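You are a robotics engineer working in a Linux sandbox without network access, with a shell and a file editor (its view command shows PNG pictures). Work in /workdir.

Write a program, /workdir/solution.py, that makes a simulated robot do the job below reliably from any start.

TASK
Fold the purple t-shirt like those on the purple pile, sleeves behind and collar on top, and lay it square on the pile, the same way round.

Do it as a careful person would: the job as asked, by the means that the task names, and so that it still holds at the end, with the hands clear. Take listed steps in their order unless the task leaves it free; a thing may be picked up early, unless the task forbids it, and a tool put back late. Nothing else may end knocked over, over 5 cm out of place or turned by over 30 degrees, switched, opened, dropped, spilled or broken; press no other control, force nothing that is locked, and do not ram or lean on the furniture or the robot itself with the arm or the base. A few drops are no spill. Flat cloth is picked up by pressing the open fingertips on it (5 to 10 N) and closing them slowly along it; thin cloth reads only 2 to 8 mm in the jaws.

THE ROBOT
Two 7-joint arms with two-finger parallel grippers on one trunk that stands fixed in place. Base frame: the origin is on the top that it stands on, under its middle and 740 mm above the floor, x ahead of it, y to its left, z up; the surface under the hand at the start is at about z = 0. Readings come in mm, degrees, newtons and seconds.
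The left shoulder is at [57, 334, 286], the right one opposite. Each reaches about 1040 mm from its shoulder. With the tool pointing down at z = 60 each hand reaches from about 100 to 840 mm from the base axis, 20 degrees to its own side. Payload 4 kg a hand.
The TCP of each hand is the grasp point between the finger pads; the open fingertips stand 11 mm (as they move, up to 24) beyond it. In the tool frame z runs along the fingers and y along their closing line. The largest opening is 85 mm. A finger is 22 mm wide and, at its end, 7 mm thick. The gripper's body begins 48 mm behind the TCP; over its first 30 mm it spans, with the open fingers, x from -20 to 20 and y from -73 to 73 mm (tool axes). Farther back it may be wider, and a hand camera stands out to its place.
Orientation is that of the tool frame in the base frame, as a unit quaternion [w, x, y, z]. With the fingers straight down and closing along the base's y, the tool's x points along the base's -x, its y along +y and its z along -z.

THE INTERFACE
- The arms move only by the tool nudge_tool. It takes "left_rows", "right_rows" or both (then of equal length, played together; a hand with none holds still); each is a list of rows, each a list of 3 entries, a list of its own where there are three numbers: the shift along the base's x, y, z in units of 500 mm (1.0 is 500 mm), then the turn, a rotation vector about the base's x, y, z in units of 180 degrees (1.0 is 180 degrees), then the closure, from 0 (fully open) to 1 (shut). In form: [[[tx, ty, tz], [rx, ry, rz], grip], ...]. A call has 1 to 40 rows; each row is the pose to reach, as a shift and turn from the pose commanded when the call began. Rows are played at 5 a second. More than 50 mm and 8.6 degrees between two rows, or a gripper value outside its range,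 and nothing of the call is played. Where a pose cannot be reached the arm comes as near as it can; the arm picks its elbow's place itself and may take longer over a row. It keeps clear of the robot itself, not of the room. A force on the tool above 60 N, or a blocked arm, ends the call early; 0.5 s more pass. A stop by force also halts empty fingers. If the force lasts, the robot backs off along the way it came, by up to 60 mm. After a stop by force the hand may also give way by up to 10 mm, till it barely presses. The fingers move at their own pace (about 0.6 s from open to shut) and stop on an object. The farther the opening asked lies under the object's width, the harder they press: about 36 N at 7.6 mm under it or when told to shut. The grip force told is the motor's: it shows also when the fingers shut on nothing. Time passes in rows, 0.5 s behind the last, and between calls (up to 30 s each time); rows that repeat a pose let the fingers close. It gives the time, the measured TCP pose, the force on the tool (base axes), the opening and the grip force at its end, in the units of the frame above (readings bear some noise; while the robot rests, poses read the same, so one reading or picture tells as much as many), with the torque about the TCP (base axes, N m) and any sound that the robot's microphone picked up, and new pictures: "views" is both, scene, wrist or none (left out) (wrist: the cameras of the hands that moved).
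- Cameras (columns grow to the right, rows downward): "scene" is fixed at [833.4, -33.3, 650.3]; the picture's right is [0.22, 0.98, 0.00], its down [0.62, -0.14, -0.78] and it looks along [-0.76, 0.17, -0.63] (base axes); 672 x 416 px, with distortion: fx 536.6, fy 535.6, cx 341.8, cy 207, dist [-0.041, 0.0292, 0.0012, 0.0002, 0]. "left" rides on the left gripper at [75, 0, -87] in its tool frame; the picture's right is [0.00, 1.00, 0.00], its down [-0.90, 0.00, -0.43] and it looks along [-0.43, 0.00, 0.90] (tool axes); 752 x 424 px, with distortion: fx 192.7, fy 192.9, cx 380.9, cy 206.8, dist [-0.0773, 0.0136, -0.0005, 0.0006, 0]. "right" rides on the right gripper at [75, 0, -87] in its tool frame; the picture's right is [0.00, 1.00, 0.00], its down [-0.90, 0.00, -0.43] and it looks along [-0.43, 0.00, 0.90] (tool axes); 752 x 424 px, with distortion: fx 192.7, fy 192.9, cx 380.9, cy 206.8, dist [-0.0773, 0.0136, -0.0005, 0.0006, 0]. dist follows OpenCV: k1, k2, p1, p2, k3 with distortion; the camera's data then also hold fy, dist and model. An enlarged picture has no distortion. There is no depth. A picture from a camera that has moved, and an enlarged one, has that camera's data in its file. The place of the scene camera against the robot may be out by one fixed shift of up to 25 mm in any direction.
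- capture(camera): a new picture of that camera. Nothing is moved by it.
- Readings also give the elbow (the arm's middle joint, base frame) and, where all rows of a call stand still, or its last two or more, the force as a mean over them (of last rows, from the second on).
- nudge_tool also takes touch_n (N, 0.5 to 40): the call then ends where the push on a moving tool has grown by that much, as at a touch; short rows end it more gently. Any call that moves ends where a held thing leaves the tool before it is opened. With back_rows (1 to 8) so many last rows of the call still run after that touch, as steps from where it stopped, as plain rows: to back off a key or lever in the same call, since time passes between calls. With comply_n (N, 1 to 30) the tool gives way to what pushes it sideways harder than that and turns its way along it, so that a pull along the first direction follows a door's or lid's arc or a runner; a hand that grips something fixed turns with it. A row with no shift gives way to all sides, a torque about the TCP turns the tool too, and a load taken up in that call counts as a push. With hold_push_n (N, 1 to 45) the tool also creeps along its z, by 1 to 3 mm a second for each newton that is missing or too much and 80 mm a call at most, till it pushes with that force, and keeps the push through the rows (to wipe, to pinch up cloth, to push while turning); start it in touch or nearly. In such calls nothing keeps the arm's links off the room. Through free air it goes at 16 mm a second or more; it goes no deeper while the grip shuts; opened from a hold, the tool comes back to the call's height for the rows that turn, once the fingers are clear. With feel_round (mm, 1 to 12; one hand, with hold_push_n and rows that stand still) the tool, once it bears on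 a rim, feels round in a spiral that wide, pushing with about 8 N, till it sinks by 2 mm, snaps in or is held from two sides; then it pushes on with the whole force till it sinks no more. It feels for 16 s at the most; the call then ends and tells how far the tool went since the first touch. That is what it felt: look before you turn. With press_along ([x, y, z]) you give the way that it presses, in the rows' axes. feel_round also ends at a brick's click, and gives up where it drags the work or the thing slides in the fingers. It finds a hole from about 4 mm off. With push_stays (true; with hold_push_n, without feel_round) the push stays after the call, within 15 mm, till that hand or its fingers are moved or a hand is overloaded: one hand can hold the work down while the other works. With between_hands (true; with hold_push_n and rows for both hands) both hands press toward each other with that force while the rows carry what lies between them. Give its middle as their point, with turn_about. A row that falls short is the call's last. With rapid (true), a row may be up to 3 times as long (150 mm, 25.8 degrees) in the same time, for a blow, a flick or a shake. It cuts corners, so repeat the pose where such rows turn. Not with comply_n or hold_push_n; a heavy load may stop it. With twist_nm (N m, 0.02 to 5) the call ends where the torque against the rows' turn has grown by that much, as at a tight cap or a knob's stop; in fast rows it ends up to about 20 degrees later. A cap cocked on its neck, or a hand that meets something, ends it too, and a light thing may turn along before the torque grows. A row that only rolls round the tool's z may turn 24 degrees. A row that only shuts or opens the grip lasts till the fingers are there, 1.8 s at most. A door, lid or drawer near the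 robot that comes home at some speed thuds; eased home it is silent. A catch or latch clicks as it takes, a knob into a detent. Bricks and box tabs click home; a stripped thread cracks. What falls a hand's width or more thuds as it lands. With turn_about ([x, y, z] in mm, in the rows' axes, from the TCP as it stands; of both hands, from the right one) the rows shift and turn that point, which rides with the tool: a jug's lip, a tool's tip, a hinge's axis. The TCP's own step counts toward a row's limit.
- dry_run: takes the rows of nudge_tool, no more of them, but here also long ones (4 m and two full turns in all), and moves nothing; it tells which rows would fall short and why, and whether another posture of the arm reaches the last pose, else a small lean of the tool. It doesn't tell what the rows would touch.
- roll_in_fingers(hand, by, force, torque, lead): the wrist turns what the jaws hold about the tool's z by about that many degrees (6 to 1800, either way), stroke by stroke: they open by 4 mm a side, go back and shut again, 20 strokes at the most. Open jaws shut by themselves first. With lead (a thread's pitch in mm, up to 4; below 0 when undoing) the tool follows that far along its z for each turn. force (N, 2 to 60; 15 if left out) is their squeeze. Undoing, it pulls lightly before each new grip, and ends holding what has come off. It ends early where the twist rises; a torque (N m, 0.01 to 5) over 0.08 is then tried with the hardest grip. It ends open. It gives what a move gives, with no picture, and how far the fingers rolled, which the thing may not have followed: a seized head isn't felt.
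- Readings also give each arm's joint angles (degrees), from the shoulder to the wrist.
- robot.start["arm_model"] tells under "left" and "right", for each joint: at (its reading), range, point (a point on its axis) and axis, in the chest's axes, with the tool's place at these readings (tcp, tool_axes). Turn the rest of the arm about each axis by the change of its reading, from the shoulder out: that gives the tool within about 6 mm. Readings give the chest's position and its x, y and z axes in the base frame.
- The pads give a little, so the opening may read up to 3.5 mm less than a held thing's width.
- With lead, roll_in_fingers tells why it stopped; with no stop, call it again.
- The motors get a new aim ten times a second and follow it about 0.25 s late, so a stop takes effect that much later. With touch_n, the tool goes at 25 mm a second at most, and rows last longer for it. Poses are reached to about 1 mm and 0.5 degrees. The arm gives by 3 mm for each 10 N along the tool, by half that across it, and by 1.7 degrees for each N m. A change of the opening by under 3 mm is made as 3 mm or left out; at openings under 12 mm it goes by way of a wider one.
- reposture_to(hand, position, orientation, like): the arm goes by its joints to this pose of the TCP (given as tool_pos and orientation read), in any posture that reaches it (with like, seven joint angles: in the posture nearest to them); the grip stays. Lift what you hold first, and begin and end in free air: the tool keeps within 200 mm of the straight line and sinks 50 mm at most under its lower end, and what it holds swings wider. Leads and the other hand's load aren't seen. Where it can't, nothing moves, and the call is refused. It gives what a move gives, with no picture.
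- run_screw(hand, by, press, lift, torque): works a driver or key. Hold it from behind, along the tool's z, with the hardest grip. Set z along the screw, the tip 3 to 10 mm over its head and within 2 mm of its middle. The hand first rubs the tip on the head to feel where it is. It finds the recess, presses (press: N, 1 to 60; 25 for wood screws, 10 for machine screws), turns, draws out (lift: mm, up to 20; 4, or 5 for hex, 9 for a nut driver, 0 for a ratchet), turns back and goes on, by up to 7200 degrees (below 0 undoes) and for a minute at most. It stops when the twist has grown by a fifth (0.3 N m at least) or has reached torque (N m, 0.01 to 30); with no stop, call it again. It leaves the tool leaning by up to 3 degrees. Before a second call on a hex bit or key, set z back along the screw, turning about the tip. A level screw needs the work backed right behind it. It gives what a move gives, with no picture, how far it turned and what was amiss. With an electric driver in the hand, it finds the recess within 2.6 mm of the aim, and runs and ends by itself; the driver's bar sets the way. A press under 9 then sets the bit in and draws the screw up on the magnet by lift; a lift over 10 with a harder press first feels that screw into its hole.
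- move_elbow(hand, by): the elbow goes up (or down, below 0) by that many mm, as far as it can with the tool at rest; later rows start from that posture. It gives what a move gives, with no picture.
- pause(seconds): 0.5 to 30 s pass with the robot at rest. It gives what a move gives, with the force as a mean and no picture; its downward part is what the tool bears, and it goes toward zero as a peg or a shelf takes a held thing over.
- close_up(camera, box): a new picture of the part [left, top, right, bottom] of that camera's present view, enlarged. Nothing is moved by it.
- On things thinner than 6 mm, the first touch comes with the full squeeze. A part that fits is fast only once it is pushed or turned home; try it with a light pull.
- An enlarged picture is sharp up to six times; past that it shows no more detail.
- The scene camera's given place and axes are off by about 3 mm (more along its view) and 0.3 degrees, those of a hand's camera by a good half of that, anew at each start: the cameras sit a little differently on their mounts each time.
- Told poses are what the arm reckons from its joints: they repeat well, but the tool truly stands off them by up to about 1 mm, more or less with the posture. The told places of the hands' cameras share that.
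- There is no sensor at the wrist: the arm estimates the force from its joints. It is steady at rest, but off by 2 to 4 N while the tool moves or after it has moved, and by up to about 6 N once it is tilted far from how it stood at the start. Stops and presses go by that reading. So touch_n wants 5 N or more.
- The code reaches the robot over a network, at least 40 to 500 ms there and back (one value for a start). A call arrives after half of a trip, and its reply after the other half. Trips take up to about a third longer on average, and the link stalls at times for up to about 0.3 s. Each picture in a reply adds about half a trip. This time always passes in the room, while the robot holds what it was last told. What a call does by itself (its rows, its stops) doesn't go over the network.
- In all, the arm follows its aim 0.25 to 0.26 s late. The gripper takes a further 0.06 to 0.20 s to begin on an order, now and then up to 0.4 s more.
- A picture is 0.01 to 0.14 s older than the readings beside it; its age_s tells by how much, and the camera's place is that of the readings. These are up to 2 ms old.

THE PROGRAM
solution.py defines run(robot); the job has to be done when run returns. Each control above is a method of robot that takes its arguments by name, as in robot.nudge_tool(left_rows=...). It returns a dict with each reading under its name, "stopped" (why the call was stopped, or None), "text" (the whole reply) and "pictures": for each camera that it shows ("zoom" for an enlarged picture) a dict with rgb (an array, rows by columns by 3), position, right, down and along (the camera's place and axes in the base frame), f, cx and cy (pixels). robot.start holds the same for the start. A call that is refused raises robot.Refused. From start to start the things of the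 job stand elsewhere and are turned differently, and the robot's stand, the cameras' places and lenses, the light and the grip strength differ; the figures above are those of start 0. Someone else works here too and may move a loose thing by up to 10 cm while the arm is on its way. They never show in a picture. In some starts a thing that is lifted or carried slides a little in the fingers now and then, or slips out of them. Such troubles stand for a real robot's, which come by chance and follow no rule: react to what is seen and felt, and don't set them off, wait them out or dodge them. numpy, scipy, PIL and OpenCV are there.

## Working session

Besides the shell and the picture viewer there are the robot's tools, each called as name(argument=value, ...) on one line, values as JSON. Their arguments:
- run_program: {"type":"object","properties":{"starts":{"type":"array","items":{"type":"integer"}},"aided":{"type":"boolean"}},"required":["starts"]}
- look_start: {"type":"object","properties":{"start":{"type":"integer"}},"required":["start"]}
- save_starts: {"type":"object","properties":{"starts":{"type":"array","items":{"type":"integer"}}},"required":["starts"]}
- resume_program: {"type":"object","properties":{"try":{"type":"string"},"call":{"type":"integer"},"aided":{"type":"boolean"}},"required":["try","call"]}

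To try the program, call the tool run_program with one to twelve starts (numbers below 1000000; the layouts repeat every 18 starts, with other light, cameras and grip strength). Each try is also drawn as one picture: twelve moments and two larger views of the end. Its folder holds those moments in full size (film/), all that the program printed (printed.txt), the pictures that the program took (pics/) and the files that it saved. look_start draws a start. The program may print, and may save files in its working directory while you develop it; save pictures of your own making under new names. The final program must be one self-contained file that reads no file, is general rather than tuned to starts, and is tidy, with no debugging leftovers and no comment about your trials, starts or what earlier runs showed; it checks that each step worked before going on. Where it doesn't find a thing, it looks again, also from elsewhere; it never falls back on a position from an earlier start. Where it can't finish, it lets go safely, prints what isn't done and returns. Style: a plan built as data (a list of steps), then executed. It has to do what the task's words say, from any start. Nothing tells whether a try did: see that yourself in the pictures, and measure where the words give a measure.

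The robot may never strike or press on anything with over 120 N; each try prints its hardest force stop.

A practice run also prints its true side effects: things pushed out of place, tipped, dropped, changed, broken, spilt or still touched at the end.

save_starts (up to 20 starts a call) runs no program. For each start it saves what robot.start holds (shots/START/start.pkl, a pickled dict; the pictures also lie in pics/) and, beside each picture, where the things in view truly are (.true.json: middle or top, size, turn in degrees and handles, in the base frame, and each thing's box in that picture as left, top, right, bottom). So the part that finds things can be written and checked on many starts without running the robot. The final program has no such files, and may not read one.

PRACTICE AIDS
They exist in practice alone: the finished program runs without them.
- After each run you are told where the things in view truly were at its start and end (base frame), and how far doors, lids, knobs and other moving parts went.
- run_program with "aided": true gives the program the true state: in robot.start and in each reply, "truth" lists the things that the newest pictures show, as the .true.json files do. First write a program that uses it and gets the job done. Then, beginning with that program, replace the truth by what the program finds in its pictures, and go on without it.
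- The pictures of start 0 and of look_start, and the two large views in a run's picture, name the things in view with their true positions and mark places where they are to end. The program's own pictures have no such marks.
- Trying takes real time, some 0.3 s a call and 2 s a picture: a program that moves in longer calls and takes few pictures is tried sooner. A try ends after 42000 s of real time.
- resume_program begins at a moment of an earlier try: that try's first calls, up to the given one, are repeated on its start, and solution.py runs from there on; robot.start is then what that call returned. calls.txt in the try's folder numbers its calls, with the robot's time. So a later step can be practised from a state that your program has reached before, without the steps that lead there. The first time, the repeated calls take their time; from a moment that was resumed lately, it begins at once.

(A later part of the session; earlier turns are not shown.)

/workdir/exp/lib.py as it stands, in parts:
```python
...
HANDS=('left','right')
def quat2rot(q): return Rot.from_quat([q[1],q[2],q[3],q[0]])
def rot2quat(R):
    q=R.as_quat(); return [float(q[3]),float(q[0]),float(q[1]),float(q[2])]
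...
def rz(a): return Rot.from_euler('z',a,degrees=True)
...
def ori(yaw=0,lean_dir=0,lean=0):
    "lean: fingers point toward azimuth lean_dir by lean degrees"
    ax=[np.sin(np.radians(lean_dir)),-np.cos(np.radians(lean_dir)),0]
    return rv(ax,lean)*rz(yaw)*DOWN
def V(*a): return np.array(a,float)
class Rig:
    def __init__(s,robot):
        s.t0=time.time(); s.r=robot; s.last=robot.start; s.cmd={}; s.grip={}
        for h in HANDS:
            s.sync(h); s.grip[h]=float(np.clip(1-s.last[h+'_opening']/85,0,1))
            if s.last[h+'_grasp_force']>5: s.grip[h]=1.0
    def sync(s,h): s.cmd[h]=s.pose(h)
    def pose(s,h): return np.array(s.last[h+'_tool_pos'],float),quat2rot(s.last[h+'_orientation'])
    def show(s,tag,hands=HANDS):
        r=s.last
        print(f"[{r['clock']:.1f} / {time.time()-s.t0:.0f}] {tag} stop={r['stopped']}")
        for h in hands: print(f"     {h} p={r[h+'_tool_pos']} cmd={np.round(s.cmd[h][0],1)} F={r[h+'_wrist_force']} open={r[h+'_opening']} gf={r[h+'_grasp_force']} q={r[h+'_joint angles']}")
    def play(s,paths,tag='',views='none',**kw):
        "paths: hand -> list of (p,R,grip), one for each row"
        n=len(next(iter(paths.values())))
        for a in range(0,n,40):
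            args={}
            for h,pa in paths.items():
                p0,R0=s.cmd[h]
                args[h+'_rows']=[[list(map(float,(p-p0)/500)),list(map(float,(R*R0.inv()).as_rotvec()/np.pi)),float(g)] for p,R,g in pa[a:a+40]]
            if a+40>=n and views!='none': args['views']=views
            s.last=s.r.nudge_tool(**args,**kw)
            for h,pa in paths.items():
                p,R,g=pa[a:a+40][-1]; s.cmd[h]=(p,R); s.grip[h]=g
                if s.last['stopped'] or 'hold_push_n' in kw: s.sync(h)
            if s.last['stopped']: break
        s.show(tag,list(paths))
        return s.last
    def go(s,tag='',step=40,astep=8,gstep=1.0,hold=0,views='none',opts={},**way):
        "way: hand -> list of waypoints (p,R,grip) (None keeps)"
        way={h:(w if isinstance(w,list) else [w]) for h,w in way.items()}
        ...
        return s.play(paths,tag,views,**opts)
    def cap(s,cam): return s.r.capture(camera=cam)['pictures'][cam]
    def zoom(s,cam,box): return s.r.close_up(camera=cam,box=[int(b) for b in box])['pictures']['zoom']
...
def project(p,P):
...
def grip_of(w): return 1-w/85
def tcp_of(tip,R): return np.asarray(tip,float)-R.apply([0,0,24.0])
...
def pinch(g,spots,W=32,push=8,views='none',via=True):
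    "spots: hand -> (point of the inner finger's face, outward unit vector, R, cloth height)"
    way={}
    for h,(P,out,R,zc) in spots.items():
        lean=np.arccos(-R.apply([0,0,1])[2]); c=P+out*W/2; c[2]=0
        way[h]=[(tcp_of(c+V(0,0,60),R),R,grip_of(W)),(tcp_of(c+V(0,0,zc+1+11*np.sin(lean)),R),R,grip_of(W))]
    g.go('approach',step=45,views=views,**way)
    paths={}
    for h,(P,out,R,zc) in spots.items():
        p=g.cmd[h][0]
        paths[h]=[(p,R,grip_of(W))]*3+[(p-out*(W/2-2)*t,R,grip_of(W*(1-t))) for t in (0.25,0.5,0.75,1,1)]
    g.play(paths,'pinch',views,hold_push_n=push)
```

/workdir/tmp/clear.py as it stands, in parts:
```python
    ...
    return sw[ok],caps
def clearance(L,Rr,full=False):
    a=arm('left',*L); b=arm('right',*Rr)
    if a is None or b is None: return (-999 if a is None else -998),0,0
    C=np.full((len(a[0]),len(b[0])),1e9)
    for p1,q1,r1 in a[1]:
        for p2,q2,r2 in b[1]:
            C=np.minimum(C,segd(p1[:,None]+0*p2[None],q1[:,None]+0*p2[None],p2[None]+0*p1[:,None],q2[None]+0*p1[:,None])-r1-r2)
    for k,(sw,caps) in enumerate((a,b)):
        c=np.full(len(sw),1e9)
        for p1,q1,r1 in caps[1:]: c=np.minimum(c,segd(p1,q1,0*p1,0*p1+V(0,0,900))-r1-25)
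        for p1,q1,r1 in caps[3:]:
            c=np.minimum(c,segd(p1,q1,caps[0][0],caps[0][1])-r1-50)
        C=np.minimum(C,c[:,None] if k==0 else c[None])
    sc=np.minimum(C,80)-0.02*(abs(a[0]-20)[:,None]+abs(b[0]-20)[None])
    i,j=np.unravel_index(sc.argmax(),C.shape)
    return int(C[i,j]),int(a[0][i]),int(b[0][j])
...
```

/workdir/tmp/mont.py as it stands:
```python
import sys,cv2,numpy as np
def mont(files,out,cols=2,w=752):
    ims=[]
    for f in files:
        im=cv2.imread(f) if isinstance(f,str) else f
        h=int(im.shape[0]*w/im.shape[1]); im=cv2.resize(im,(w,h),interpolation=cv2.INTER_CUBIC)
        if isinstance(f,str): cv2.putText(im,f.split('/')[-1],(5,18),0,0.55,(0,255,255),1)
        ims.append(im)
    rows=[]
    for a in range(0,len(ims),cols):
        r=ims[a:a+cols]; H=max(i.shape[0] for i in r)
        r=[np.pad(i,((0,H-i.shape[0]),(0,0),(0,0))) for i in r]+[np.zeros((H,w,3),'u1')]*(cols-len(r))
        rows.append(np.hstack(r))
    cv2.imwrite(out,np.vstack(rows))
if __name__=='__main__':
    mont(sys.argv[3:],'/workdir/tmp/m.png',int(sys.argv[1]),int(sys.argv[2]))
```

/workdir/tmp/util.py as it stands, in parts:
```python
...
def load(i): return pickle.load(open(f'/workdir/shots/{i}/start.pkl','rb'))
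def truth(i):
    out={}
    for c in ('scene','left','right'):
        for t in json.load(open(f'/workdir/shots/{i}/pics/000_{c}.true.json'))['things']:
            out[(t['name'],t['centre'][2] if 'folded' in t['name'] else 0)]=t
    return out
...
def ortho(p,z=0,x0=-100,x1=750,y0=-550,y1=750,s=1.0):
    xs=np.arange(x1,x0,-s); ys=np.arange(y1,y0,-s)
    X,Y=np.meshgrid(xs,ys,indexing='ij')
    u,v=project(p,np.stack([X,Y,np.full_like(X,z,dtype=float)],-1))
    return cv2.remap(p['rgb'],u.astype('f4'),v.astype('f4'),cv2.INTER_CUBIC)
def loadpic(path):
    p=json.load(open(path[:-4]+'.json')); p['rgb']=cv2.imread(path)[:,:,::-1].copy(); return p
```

View /workdir/tmp/m.png

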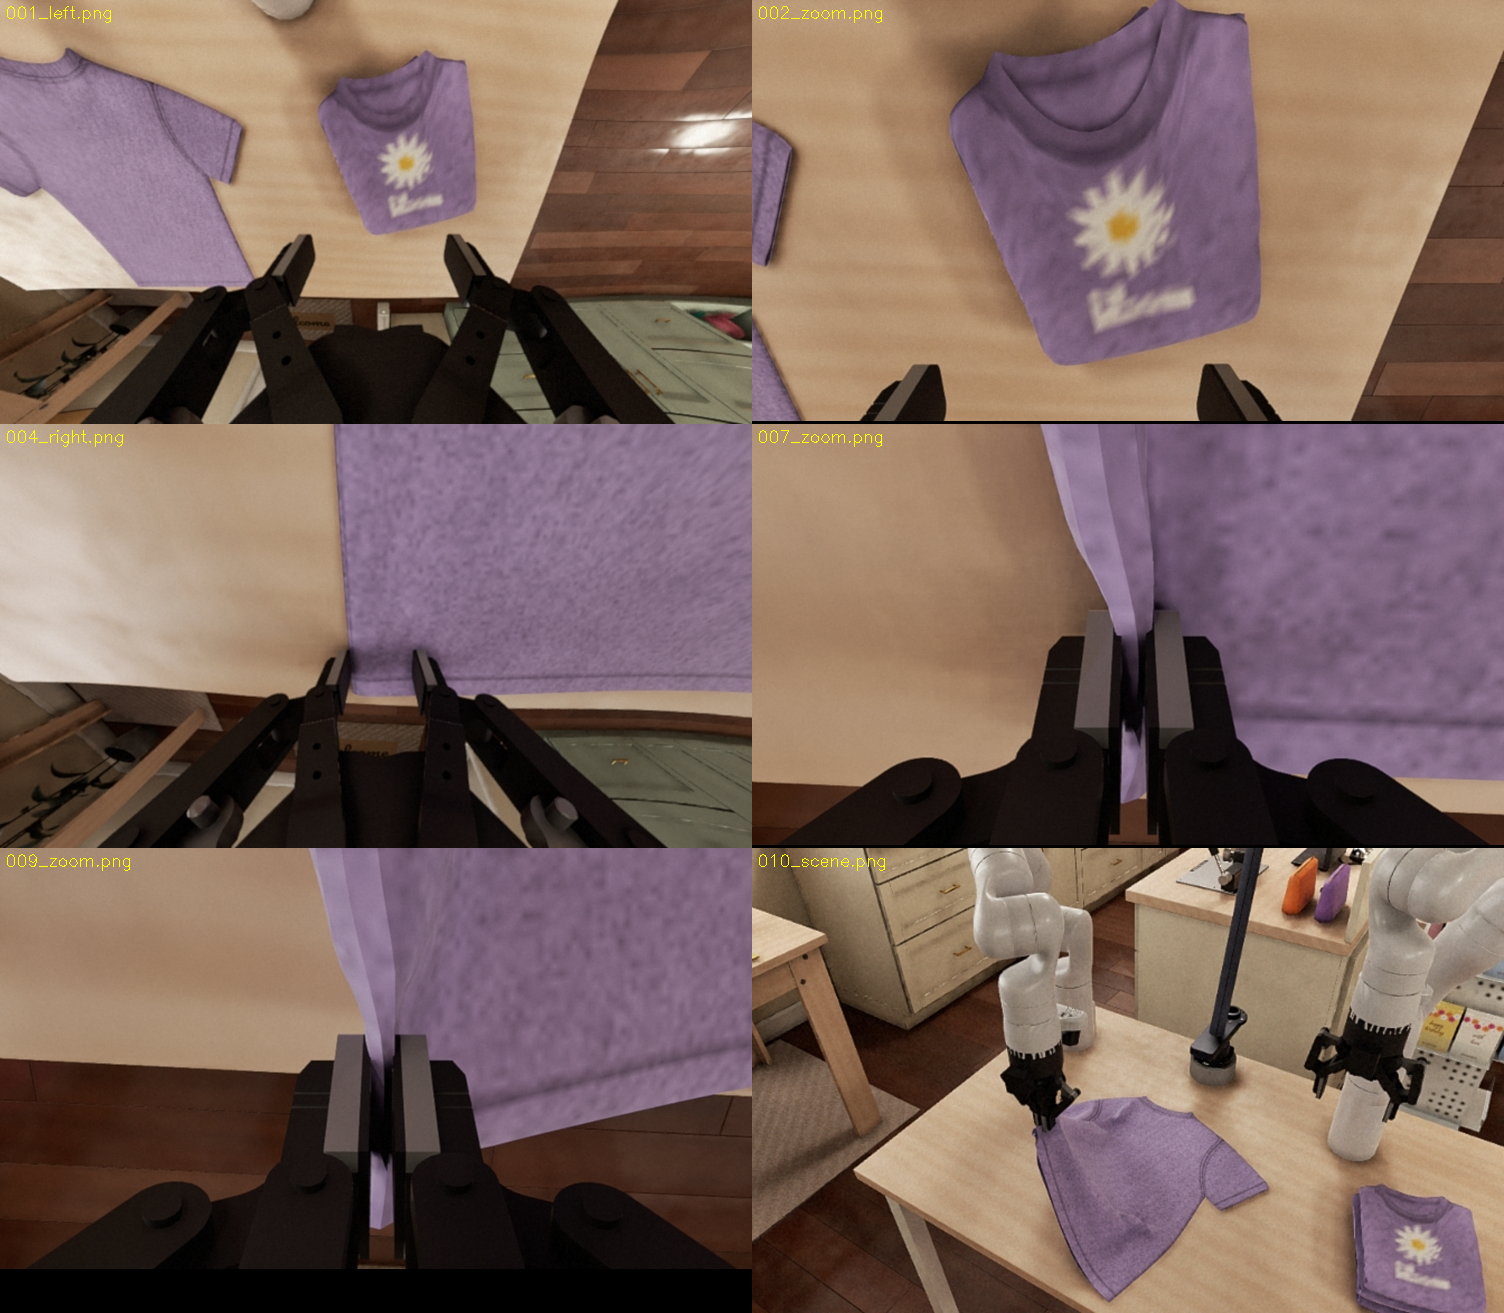

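```bash
cd /workdir/runs/003_start12/pics; python3 /workdir/tmp/mont.py 3 640 005_zoom.png 006_zoom.png 007_scene.png 008_scene.png 009_scene.png 010_left.png 015_zoom.png 016_zoom.png 017_scene.png 020_scene.png 020_left.png 020_right.png
```

```text
(no output)
```

View /workdir/tmp/m.png

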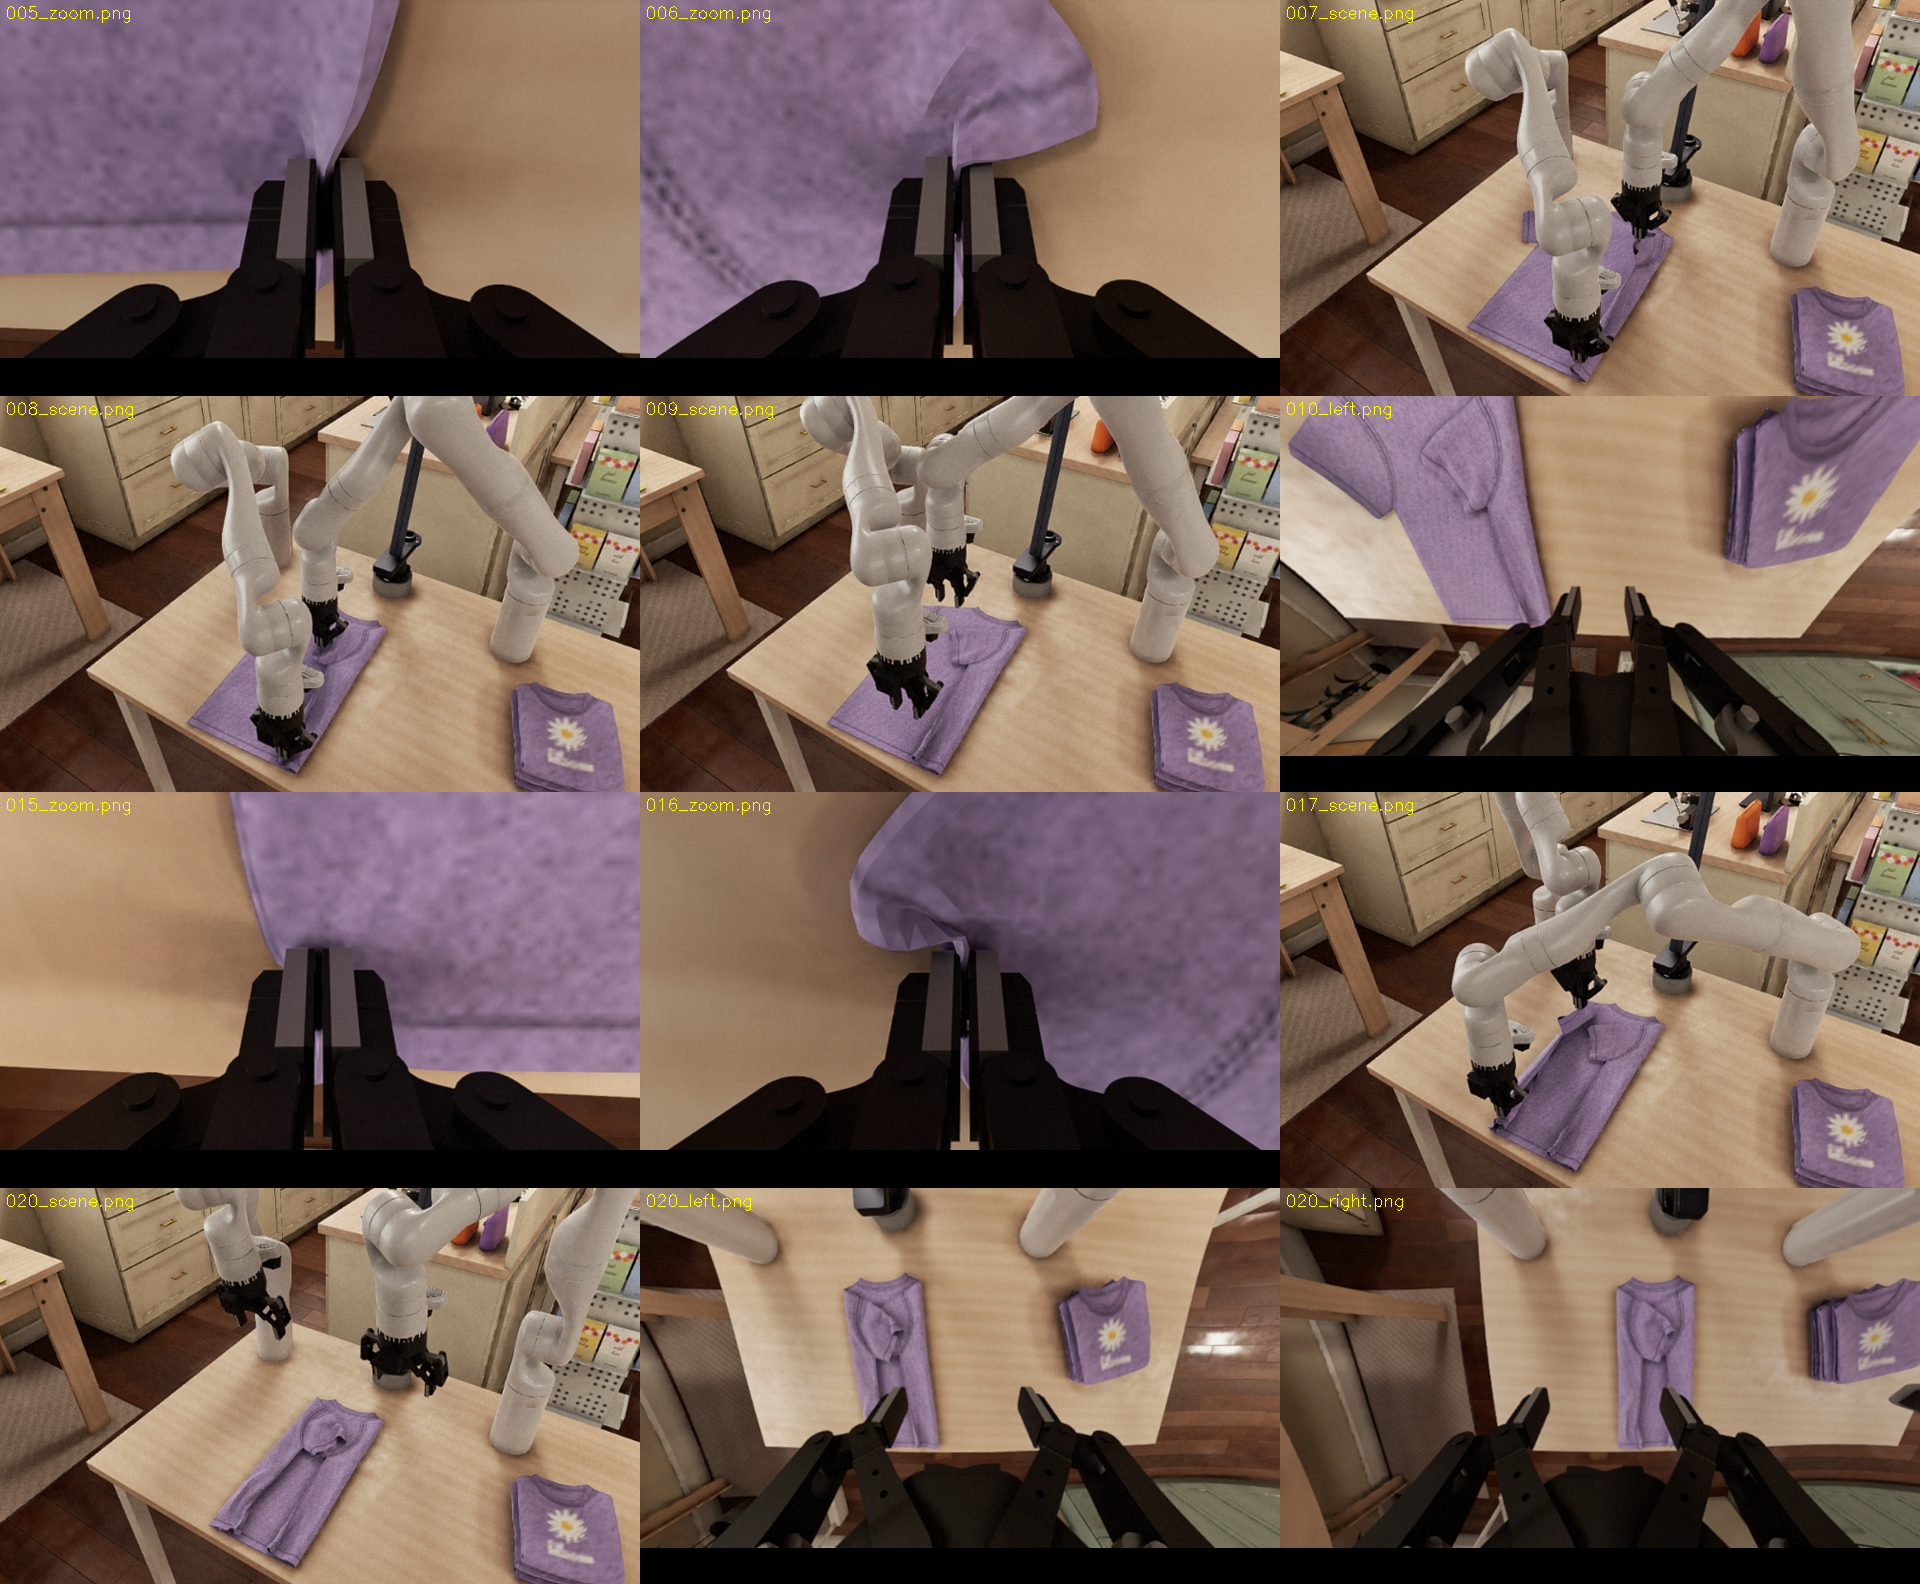

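```bash
cd /workdir; python3 -c "
import sys; sys.path.insert(0,'tmp')
from util import *
d='runs/003_start12/pics/'
ims=[ortho(loadpic(d+f),6,120,620,-180,140,0.6) for f in ('020_right.png','020_left.png','020_scene.png')]
for im in ims:
    for k in range(0,im.shape[1],int(50/0.6)): im[:8,k]=255
cv2.imwrite('tmp/m.png',np.hstack(ims)[:,:,::-1])
"
```

```text
(no output)
```

View /workdir/tmp/m.png

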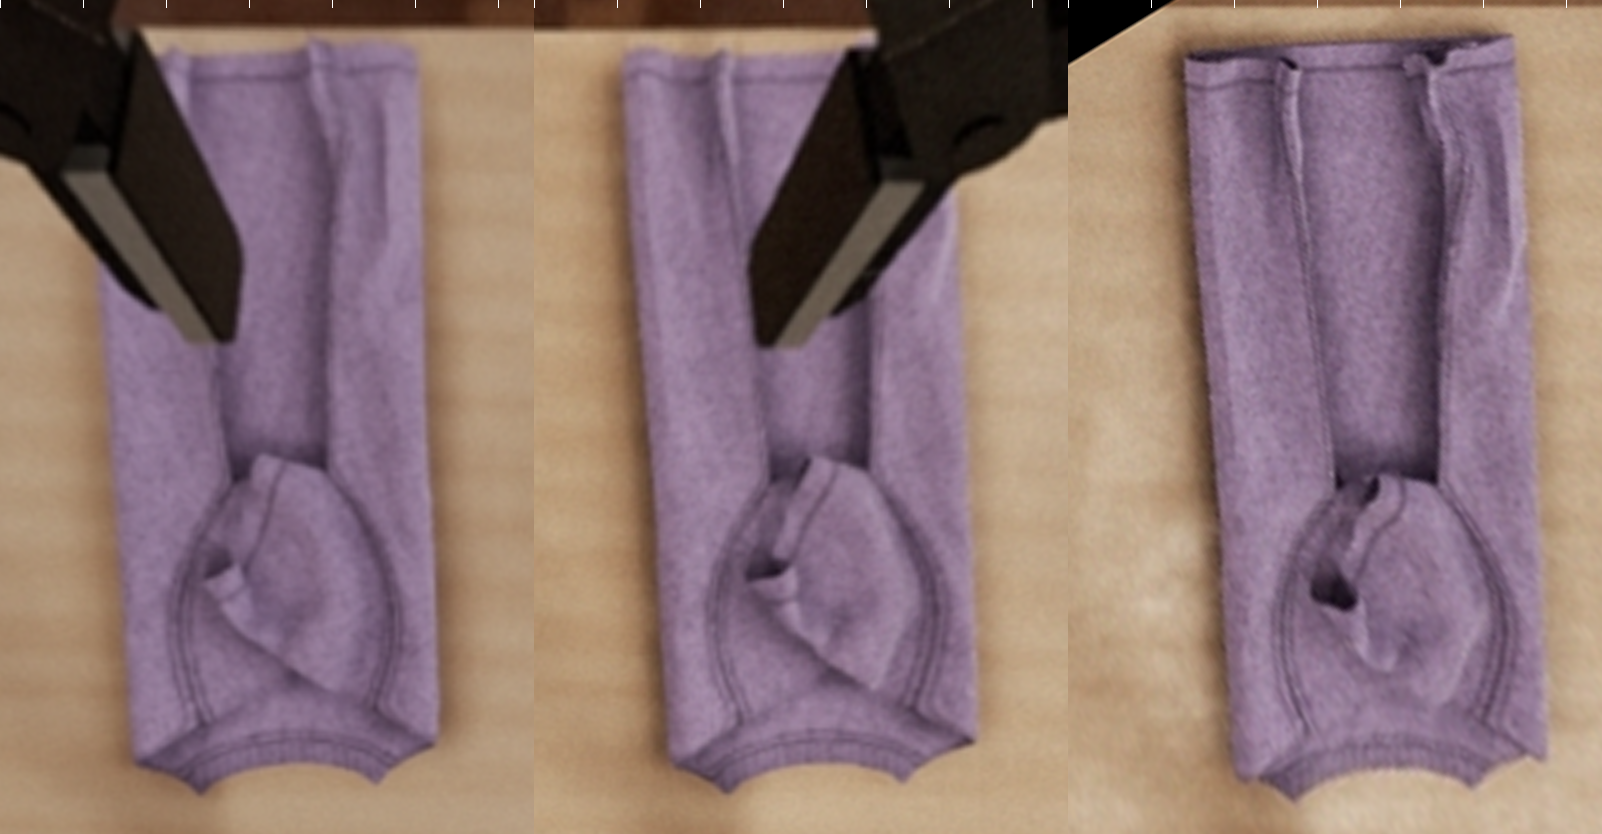

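```bash
cd /workdir; python3 - <<'E'
s=open('exp/lib.py').read()
s=s.replace("lean=np.arccos(-R.apply([0,0,1])[2])","lean=np.arccos(min(1,-R.apply([0,0,1])[2]))")
s=s.replace("""            if s.last['stopped']: break
""","""            if s.last['stopped']: break
            for h in paths:
                if 'hold_push_n' not in kw and np.linalg.norm(s.last[h+'_wrist_force'])<4.5 and np.linalg.norm(s.pose(h)[0]-s.cmd[h][0])>1.5:
                    print('      drift',h,(s.pose(h)[0]-s.cmd[h][0]).round(1)); s.sync(h)
""")
s+='''
def frame(origin,yaw):
    u=V(np.cos(np.radians(yaw)),np.sin(np.radians(yaw)),0); v=V(-u[1],u[0],0); o=V(origin[0],origin[1],0)
    return lambda a,b=0,z=0: o+a*u+b*v+V(0,0,z)
def ortho_in(pic,F,z,a0,a1,b0,b1,s=1.0):
    A,B=np.meshgrid(np.arange(a0,a1,s),np.arange(b0,b1,s),indexing='ij')
    o=F(0,0,z); u=F(1,0,z)-o; v=F(0,1,z)-o
    U,W=project(pic,o+A[...,None]*u+B[...,None]*v)
    return cv2.remap(pic['rgb'],U.astype('f4'),W.astype('f4'),cv2.INTER_LINEAR)
def purple(im):
    f=cv2.GaussianBlur(im.astype('f4'),(0,0),1.2)
    return ((f[...,2]-f[...,1])/(f.sum(-1)+30)>0.0)&(f.sum(-1)>110)
def measure(pic,F,z,half=200):
    "outline of the purple blob at F's origin: centre, yaw offset, extents"
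    m=purple(ortho_in(pic,F,z,-half,half,-half,half)).astype('u1')
    m=cv2.morphologyEx(m,cv2.MORPH_OPEN,np.ones((5,5),'u1'))
    cs,_=cv2.findContours(m,cv2.RETR_EXTERNAL,cv2.CHAIN_APPROX_NONE)
    c=max(cs,key=lambda c:cv2.pointPolygonTest(c,(half,half),True))
    P=c[:,0,::-1]-half+0.0
    best=min(np.arange(-40,40,0.5),key=lambda d:np.ptp(P@V(-np.sin(np.radians(d)),np.cos(np.radians(d))))*np.ptp(P@V(np.cos(np.radians(d)),np.sin(np.radians(d)))))
    u=V(np.cos(np.radians(best)),np.sin(np.radians(best))); v=V(-u[1],u[0]); a=P@u; b=P@v
    c=u*(a.min()+a.max())/2+v*(b.min()+b.max())/2
    print('   measured centre',F(*c).round(1),'dyaw',best,'size',np.ptp(a).round(1),np.ptp(b).round(1))
    return F(*c),best,np.ptp(a),np.ptp(b)
def spin(g,tag,**turn):
    n=int(np.ceil(max(abs(a) for a in turn.values())/22))
    for a in range(0,n,7):
        m=min(7,n-a)
        g.play({h:[(g.cmd[h][0],rz(t*(i+1)/n)*g.cmd[h][1],g.grip[h]) for i in range(m)] for h,t in turn.items()},tag)
'''
open('exp/lib.py','w').write(s)
E
cat > exp/e3.py <<'E'
def half(g,F,yaw):
    # F: origin at the hem's middle, a away from the robot
    W=32; u=F(1)-F(0); drag=40; Lh=434
    hs={'left':(66,ori(yaw+90,yaw-90,22)),'right':(-66,ori(yaw-90,yaw+90,22))}
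    g.go('over',step=48,**{h:(tcp_of(F(-12,b,120),R),R,grip_of(W)) for h,(b,R) in hs.items()})
    pinch(g,{h:(F(5-W,b-np.sign(b)*4),u,R,6) for h,(b,R) in hs.items()},W)
    g.zoom('left',[280,170,480,290]); g.zoom('right',[280,170,480,290])
    a0=5-W
    def rows(pts): return {h:[(tcp_of(F(a,b-np.sign(b)*4,z),R),R,1.0) for a,z in pts] for h,(b,R) in hs.items()}
    g.play(rows([(a0+4,15),(a0+15,28),(a0+drag-8,36),(a0+drag,40)]),'drag')
    c=drag-Lh/2-4; r=Lh/2+a0+4
    ts=np.linspace(0.3,np.pi,17)
    pts=[(c+r*np.cos(t),12+0.8*r*np.sin(t)+12*t/np.pi) for t in ts]
    g.play(rows(pts[:10]),'arc1','both')
    g.play(rows(pts[10:]),'arc2','both')
    paths={}
    for h in hs:
        p,R=g.cmd[h]
        paths[h]=[(p-u*8,R,grip_of(20)),(p-u*16,R,grip_of(36)),(p-u*28+V(0,0,0),R,grip_of(36)),(p-u*44+V(0,0,4),R,grip_of(36)),(p-u*48+V(0,0,40),R,grip_of(36)),(p-u*40+V(0,0,80),R,grip_of(36))]
    g.play(paths,'release','scene')
    return F(drag-Lh/2-115)
def carry(g,c,yaw,L,pile,pyaw,top):
    F=frame(c,yaw); u=F(1)-F(0); W=42; R=ori(yaw+90)
    g.go('over',step=48,left=(tcp_of(F(L/2-18,0,120),R),R,grip_of(W)))
    pinch(g,{'left':(F(L/2+4-W),u,R,14)},W,push=9)
    g.zoom('left',[280,170,480,290])
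    a0=L/2+4-W; Lf=L-W+8
    pts=[(a0-0.6*Lf*(1-np.cos(t)),10+(Lf+40)*np.sin(t)) for t in np.linspace(0,np.pi/2,12)[1:]]
    g.play({'left':[(tcp_of(F(a,0,z),R),R,1.0) for a,z in pts]},'lift','both')
    g.zoom('scene',[160,130,480,330]); g.cap('right')
    P=frame(pile,pyaw); pu=P(1)-P(0)
    p0=g.cmd['left'][0]; R2=ori(pyaw+270); a1=-115
    p1=tcp_of(P(a1-10,0,top+Lf+25),R2); n=24; path=[]
    for i in range(1,n+1):
        t=i/n; s=t*t*(3-2*t)
        path.append((p0+(p1-p0)*s+V(0,0,(p1[2]-p0[2])*(min(1,3*t)-s)),ori(yaw+90+(pyaw+180-yaw)*t),1.0))
    g.play({'left':path[:12]},'swing1','scene')
    g.play({'left':path[12:]},'swing2','both')
    aE=115-(L-Lf)+6
    pts=[(a1-15,top+Lf+5,0),(a1-15,top+Lf-15,0),(a1+10,top+Lf-20,4),(a1+40,top+Lf-28,9)]
    for t in np.linspace(0.35,1,9):
        th=t*np.pi/2
        pts.append((a1+(aE-a1)*np.sin(th)*(0.8+0.2*t),top+14+(Lf-35)*np.cos(th)*(0.8+0.2*(1-t)),45*t))
    rows=[]
    for a,z,l in pts:
        Rl=ori(pyaw+270,pyaw+180,l); rows.append((tcp_of(P(a,0,z),Rl),Rl,1.0))
    g.play({'left':rows[:7]},'lay1','scene')
    g.play({'left':rows[7:]},'lay2','both')
    p,R=g.cmd['left']
    g.play({'left':[(p,R,grip_of(20)),(p+pu*4,R,grip_of(36)),(p+pu*20+V(0,0,4),R,grip_of(36)),(p+pu*40+V(0,0,16),R,grip_of(36)),(p+pu*50+V(0,0,55),R,grip_of(36)),(p+pu*50+V(0,0,100),R,grip_of(36))]},'release','scene')
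    g.go('look',step=48,left=(P(0,-60,330),R2,0),views='both')
    g.zoom('left',[260,60,500,230])
    g.zoom('scene',[470,270,672,416])
def run(robot):
    g=Rig(robot)
    yaw=3.4; F=frame((586,-3),yaw)
    c=half(g,F,yaw)
    P=frame(c,yaw)
    g.go('look',step=48,left=(P(0,70,300),ori(yaw+90),0),right=(V(330,-330,150),ori(-90,90,35),0),views='both')
    z=g.zoom('left',[260,60,500,230])
    c,dy,L,Wd=measure(g.last['pictures']['left'],P,10)
    carry(g,c,yaw+dy,L,(273,484),15,62)
E
cat exp/lib.py exp/e3.py > solution.py
cat > tmp/fake.py <<'E'
"""Kinematic stand-in for the robot: checks row limits, reach and clearances."""
import sys; sys.path.insert(0,'/workdir/tmp')
from clear import *
import util, runpy
class Refused(Exception): pass
class Fake:
    Refused=Refused
    def __init__(s,start=12,pose=None,pics=None):
        s.start=load(start); s.start['truth']=list(truth(start).values()); s.st={k:v for k,v in s.start.items()}
        if pose:
            for h,(p,R) in pose.items(): s.start[h+'_tool_pos']=list(p); s.start[h+'_orientation']=rot2quat(R)
        s.cmd={h:(np.array(s.start[h+'_tool_pos']),quat2rot(s.start[h+'_orientation'])) for h in HANDS}; s.t=0; s.pics=pics or s.start['pictures']; s.op={h:85 for h in HANDS}
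    def reply(s):
        r=dict(s.st); r['clock']=s.t; r['pictures']=dict(s.pics,zoom=s.pics['left'])
        for h in HANDS: r[h+'_tool_pos']=s.cmd[h][0].round(1).tolist(); r[h+'_orientation']=rot2quat(s.cmd[h][1]); r[h+'_opening']=max(s.op[h],3); r[h+'_joint angles']=''
        return r
    def nudge_tool(s,**k):
        base=dict(s.cmd); n=len(k.get('left_rows') or k.get('right_rows')); assert n<=40; worst=(1e9,)
        for i in range(n):
            for h in HANDS:
                if h+'_rows' not in k: continue
                t,r,g=k[h+'_rows'][i]; assert 0<=g<=1
                p=base[h][0]+500*np.array(t); R=Rot.from_rotvec(np.array(r)*np.pi)*base[h][1]
                d=np.linalg.norm(p-s.cmd[h][0]); dr=(s.cmd[h][1].inv()*R).as_rotvec(degrees=True); a=np.linalg.norm(dr)
                lim=24 if np.linalg.norm(dr[:2])<0.5 and d<0.5 else 8.6
                if d>50 or a>lim: print('!!! ROW LIMIT',h,i,d,a)
                s.cmd[h]=(p,R); s.op[h]=85*(1-g)
            c=clearance(s.cmd['left'],s.cmd['right']); worst=min(worst,c+(i,))
        print('   clearance',worst); s.t+=n*.2+.7
        return s.reply()
    def capture(s,**k): return s.reply()
    def close_up(s,**k): return s.reply()
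E
python3 - <<'E'
import sys; sys.path.insert(0,'/workdir/tmp')
from fake import *
m=runpy.run_path('/workdir/solution.py')
m['run'].__globals__['measure']=lambda pic,F,z:(F(0),0,235,190)
m['run'](Fake(12,{'left':(V(330,150,300),ori(0,180,15)),'right':(V(330,-150,300),ori(0,180,15))}))
E
```

```text
   clearance (38, 15, 15, 11)
[3.1 / 0] over stop=None
     left p=[569.6, 71.1, 142.3] cmd=[569.6  71.1 142.3] F=[0.0, 0.0, 0.0] open=32.0 gf=0.0 q=
     right p=[578.5, -78.6, 142.3] cmd=[578.5 -78.6 142.3] F=[0.0, 0.0, 0.0] open=32.0 gf=0.0 q=
   clearance (30, 15, 15, 1)
[4.6 / 0] approach stop=None
     left p=[570.8, 67.2, 33.4] cmd=[570.8  67.2  33.4] F=[0.0, 0.0, 0.0] open=32.0 gf=0.0 q=
     right p=[579.2, -74.5, 33.4] cmd=[579.2 -74.5  33.4] F=[0.0, 0.0, 0.0] open=32.0 gf=0.0 q=
   clearance (30, 15, 15, 0)
[6.9 / 0] pinch stop=None
     left p=[556.8, 66.4, 33.4] cmd=[556.8  66.4  33.4] F=[0.0, 0.0, 0.0] open=3 gf=0.0 q=
     right p=[565.3, -75.3, 33.4] cmd=[565.3 -75.3  33.4] F=[0.0, 0.0, 0.0] open=3 gf=0.0 q=
   clearance (30, 15, 15, 0)
[8.4 / 1] drag stop=None
     left p=[594.8, 68.6, 62.2] cmd=[594.8  68.6  62.3] F=[0.0, 0.0, 0.0] open=3 gf=0.0 q=
     right p=[603.1, -73.1, 62.2] cmd=[603.2 -73.1  62.3] F=[0.0, 0.0, 0.0] open=3 gf=0.0 q=
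   clearance (30, 15, 15, 0)
[11.1 / 1] arc1 stop=None
     left p=[338.8, 53.4, 188.4] cmd=[338.8  53.4 188.4] F=[0.0, 0.0, 0.0] open=3 gf=0.0 q=
     right p=[347.2, -88.4, 188.4] cmd=[347.2 -88.3 188.4] F=[0.0, 0.0, 0.0] open=3 gf=0.0 q=
   clearance (-999, 0, 0, 5)
[13.2 / 1] arc2 stop=None
     left p=[207.5, 45.6, 46.2] cmd=[207.4  45.6  46.3] F=[0.0, 0.0, 0.0] open=3 gf=0.0 q=
     right p=[215.8, -96.2, 46.2] cmd=[215.9 -96.1  46.3] F=[0.0, 0.0, 0.0] open=3 gf=0.0 q=
   clearance (-999, 0, 0, 0)
[15.1 / 1] release stop=None
     left p=[167.6, 43.2, 126.2] cmd=[167.5  43.3 126.3] F=[0.0, 0.0, 0.0] open=36.00000000000001 gf=0.0 q=
     right p=[175.9, -98.5, 126.2] cmd=[175.9 -98.5 126.3] F=[0.0, 0.0, 0.0] open=36.00000000000001 gf=0.0 q=
   clearance (-998, 0, 0, 0)
[17.0 / 1] look stop=None
     left p=[290.4, 49.5, 300.0] cmd=[290.4  49.6 300. ] F=[0.0, 0.0, 0.0] open=85.0 gf=0.0 q=
     right p=[330.0, -330.0, 150.0] cmd=[ 330. -330.  150.] F=[0.0, 0.0, 0.0] open=85.0 gf=0.0 q=
   clearance (177, 15, 15, 0)
[18.7 / 1] over stop=None
     left p=[393.9, -14.4, 144.0] cmd=[393.8 -14.4 144. ] F=[0.0, 0.0, 0.0] open=42.0 gf=0.0 q=
   clearance (177, 15, 15, 0)
[20.0 / 1] approach stop=None
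     left p=[394.9, -14.4, 39.0] cmd=[394.8 -14.4  39. ] F=[0.0, 0.0, 0.0] open=42.0 gf=0.0 q=
   clearance (177, 15, 15, 0)
[22.3 / 1] pinch stop=None
     left p=[375.9, -15.5, 39.0] cmd=[375.9 -15.5  39. ] F=[0.0, 0.0, 0.0] open=3 gf=0.0 q=
   clearance (168, 15, 15, 10)
[25.2 / 1] lift stop=None
     left p=[253.5, -22.8, 275.0] cmd=[253.5 -22.8 275. ] F=[0.0, 0.0, 0.0] open=3 gf=0.0 q=
   clearance (110, 15, 15, 11)
[28.3 / 2] swing1 stop=None
     left p=[202.9, 214.4, 312.0] cmd=[202.9 214.4 312. ] F=[0.0, 0.0, 0.0] open=3 gf=0.0 q=
   clearance (43, 15, 15, 4)
[31.4 / 2] swing2 stop=None
     left p=[152.3, 451.6, 312.0] cmd=[152.3 451.6 312. ] F=[0.0, 0.0, 0.0] open=3 gf=0.0 q=
!!! ROW LIMIT left 4 61.335295972449444 6.749999999999999
   clearance (73, 15, 15, 0)
[33.5 / 2] lay1 stop=None
     left p=[297.9, 490.7, 201.3] cmd=[297.9 490.7 201.3] F=[0.0, 0.0, 0.0] open=3 gf=0.0 q=
   clearance (177, 15, 15, 0)
[35.4 / 2] lay2 stop=None
     left p=[373.4, 510.9, 92.9] cmd=[373.4 510.9  93. ] F=[0.0, 0.0, 0.0] open=3 gf=0.0 q=
   clearance (177, 15, 15, 0)
[37.3 / 2] release stop=None
     left p=[421.7, 523.8, 192.9] cmd=[421.7 523.9 193. ] F=[0.0, 0.0, 0.0] open=36.00000000000001 gf=0.0 q=
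   clearance (176, 15, 15, 5)
[39.2 / 2] look stop=None
     left p=[288.5, 426.0, 330.0] cmd=[288.5 426.  330. ] F=[0.0, 0.0, 0.0] open=85.0 gf=0.0 q=
```

```bash
cd /workdir; python3 - <<'E'
s=open('exp/e3.py').read()
s=s.replace("drag=40","drag=115")
s=s.replace("(a0+drag-8,36),(a0+drag,40)]","(a0+50,36),(a0+85,38),(a0+drag-6,40),(a0+drag,40)]")
s=s.replace("right=(V(330,-330,150),ori(-90,90,35),0)","right=(V(430,-300,200),ori(-90,90,10),0)")
s=s.replace("""    pts=[(a1-15,top+Lf+5,0),(a1-15,top+Lf-15,0),(a1+10,top+Lf-20,4),(a1+40,top+Lf-28,9)]
    for t in np.linspace(0.35,1,9):
        th=t*np.pi/2
        pts.append((a1+(aE-a1)*np.sin(th)*(0.8+0.2*t),top+14+(Lf-35)*np.cos(th)*(0.8+0.2*(1-t)),45*t))
""","""    pts=[(a1-20,top+Lf+5,0),(a1-20,top+Lf-15,0),(a1+5,top+Lf-18,4),(a1+30,top+Lf-22,9),(a1+58,top+Lf-34,14)]
    for t in np.linspace(0,1,9)[1:]:
        pts.append((a1+58+(aE-a1-58)*(t+0.15*np.sin(np.pi*t)),top+14+(Lf-48)*(1-t),14+31*t))
""")
open('exp/e3.py','w').write(s)
E
cat exp/lib.py exp/e3.py > solution.py
python3 - <<'E' | grep -v '^     '
import sys; sys.path.insert(0,'/workdir/tmp')
from fake import *
m=runpy.run_path('/workdir/solution.py')
m['run'].__globals__['measure']=lambda pic,F,z:(F(0),0,235,190)
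m['run'](Fake(12,{'left':(V(330,150,300),ori(0,180,15)),'right':(V(330,-150,300),ori(0,180,15))}))
E
tail -3 runs/003_start12/calls.txt
```

```text
   clearance (38, 15, 15, 11)
[3.1 / 0] over stop=None
   clearance (30, 15, 15, 1)
[4.6 / 0] approach stop=None
   clearance (30, 15, 15, 0)
[6.9 / 0] pinch stop=None
   clearance (30, 15, 15, 0)
[8.8 / 0] drag stop=None
   clearance (30, 15, 15, 0)
[11.5 / 0] arc1 stop=None
   clearance (30, 15, 15, 0)
[13.6 / 1] arc2 stop=None
   clearance (-999, 0, 0, 3)
[15.5 / 1] release stop=None
   clearance (55, 15, 15, 0)
[17.4 / 1] look stop=None
   clearance (126, 15, 15, 4)
[19.1 / 1] over stop=None
   clearance (139, 15, 15, 0)
[20.4 / 1] approach stop=None
   clearance (165, 15, 15, 4)
[22.7 / 1] pinch stop=None
   clearance (109, 15, 15, 5)
[25.6 / 1] lift stop=None
   clearance (133, 15, 15, 0)
[28.7 / 1] swing1 stop=None
   clearance (56, 15, 15, 5)
[31.8 / 1] swing2 stop=None
   clearance (69, 15, 15, 1)
[33.9 / 1] lay1 stop=None
   clearance (213, 15, 15, 0)
[35.8 / 1] lay2 stop=None
   clearance (260, 15, 15, 0)
[37.7 / 2] release stop=None
   clearance (176, 15, 15, 5)
[39.6 / 2] look stop=None
16 30.1 s nudge_tool
17 32.9 s nudge_tool
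18 35.8 s nudge_tool
```

```bash
cd /workdir; sed -i 's/drag=115/drag=125/; s/(a0+85,38)/(a0+88,38)/; s/p-u\*44+V(0,0,4)/p-u*36+V(0,0,4)/; s/p-u\*48+V(0,0,40)/p-u*36+V(0,0,40)/; s/p-u\*40+V(0,0,80)/p-u*20+V(0,0,80)/' exp/e3.py; cat exp/lib.py exp/e3.py > solution.py
```

```text
(no output)
```

resume_program(try="003_start12", call=18, aided=true)

```text
start 12: the program ran to its end; ended at 83 s after 26 calls; force stops 0; side effects: none; picture: runs/004_start12/film.png
truly, at the start (base frame, mm): purple t-shirt middle [354.0, -15.0, 2.0], its own corners (two of the hem, then the upper outer ends) [[575.0, 165.0, 2.0], [595.0, -168.0, 2.0], [254.0, -274.0, 3.0], [224.0, 230.0, 3.0]], the middle of its top edge [151.0, -27.0, 2.0], 100% lying open; folded purple t-shirt middle [273.0, 484.0, 52.0], turned 105.0 degrees; folded purple t-shirt middle [268.0, 476.0, 31.0], turned 106.0 degrees; folded purple t-shirt middle [272.0, 481.0, 10.0], turned 104.0 degrees
truly, at the end (base frame, mm): purple t-shirt middle [277.0, 482.0, 81.0], its own corners (two of the hem, then the upper outer ends) [[196.0, 396.0, 64.0], [208.0, 502.0, 64.0], [275.0, 457.0, 69.0], [245.0, 518.0, 74.0]], the middle of its top edge [182.0, 444.0, 118.0], 25% lying open; folded purple t-shirt middle [274.0, 484.0, 52.0], turned 105.0 degrees; folded purple t-shirt middle [269.0, 476.0, 31.0], turned 106.0 degrees; folded purple t-shirt middle [272.0, 482.0, 10.0], turned 104.0 degrees
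37.7, -33.7, 137.3, -16.8, 0.5, 82.7]
[53.3 / 488] release stop=None
     left p=[272.5, 49.3, 126.9] cmd=[272.3  49.5 126.3] F=[-1.0, 0.4, -0.8] open=36.0 gf=0.0 q=[13.5, 18.9, -30.4, 135.1, -25.9, 14.2, 69.9]
     right p=[280.8, -91.6, 125.4] cmd=[280.3 -91.2 124.8] F=[1.5, -0.5, -1.2] open=36.3 gf=0.1 q=[-6.4, 21.5, -43.1, 135.7, -14.7, 17.6, 74.1]
[55.9 / 497] look stop=None
     left p=[375.7, 54.6, 299.5] cmd=[375.2  54.6 300. ] F=[-0.3, 1.4, -1.7] open=85.2 gf=0.0 q=[30.9, 16.8, -13.5, 88.5, 4.0, 75.5, 41.8]
     right p=[430.3, -300.3, 200.2] cmd=[ 430. -300.  200.] F=[1.6, 0.4, 0.0] open=84.9 gf=0.1 q=[-29.1, 19.4, -32.4, 109.0, 0.3, 54.2, 88.0]
   measured centre [377.2 -13.4   0. ] dyaw 1.0 size 217.7 193.5
[57.9 / 506] over stop=None
     left p=[467.9, -6.3, 143.5] cmd=[467.8  -6.4 144. ] F=[-0.6, 0.8, -1.5] open=42.3 gf=0.0 q=[32.7, 39.1, -11.3, 82.5, 8.1, 59.5, 39.9]
[59.8 / 537] approach stop=None
     left p=[468.4, -6.1, 39.6] cmd=[468.8  -6.4  39. ] F=[-0.1, 0.7, -0.3] open=42.3 gf=0.0 q=[33.4, 47.8, -10.0, 87.8, 10.2, 45.4, 38.3]
[62.1 / 611] pinch stop=None
     left p=[453.2, -8.8, 31.3] cmd=[453.2  -8.8  31.3] F=[0.9, 1.1, 9.1] open=3.9 gf=34.6 q=[35.1, 47.4, -9.4, 90.7, 10.6, 42.5, 36.1]
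      drift left [-3.4  0.8 -5.1]
[65.2 / 716] lift stop=None
     left p=[334.6, -15.6, 252.6] cmd=[334.6 -15.6 252.6] F=[-0.4, 0.8, -1.1] open=3.9 gf=34.7 q=[40.1, 22.0, -15.7, 90.3, 5.8, 68.7, 28.9]
[68.7 / 825] swing1 stop=None
     left p=[243.1, 218.9, 293.9] cmd=[243.4 218.  294.7] F=[-0.4, 0.4, -0.6] open=3.6 gf=34.3 q=[31.5, -11.8, 0.9, 119.3, -0.2, 72.5, -40.2]
[72.0 / 932] swing2 stop=None
     left p=[152.3, 452.1, 294.2] cmd=[152.3 451.6 294.7] F=[-0.6, 0.3, -1.5] open=3.6 gf=35.3 q=[-4.8, -27.0, 26.0, 125.7, 12.0, 78.9, -78.5]
[74.9 / 1038] lay1 stop=None
     left p=[275.2, 484.5, 199.7] cmd=[276.1 484.8 200.1] F=[-0.9, -0.6, -1.4] open=3.6 gf=35.6 q=[-3.9, 19.5, 33.6, 112.0, -2.7, 71.7, -65.6]
[76.8 / 1120] lay2 stop=None
     left p=[372.8, 511.1, 92.4] cmd=[373.4 510.9  93. ] F=[-2.6, -1.1, -0.4] open=3.9 gf=34.9 q=[-9.9, 57.4, 28.0, 78.5, -9.2, 92.0, -66.3]
      drift left [ 0.2  0.1 -1.8]
[79.7 / 1192] release stop=None
     left p=[421.9, 524.0, 191.2] cmd=[421.9 524.  191.2] F=[-0.3, 1.5, -1.0] open=35.7 gf=0.0 q=[-11.4, 55.0, 28.8, 61.3, -7.8, 110.8, -66.8]
[82.3 / 1204] look stop=None
     left p=[288.1, 426.4, 330.9] cmd=[288.5 426.  330. ] F=[-0.9, 1.9, -0.4] open=85.2 gf=0.0 q=[9.6, -10.3, 26.7, 110.4, 4.8, 78.9, -88.7]
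```

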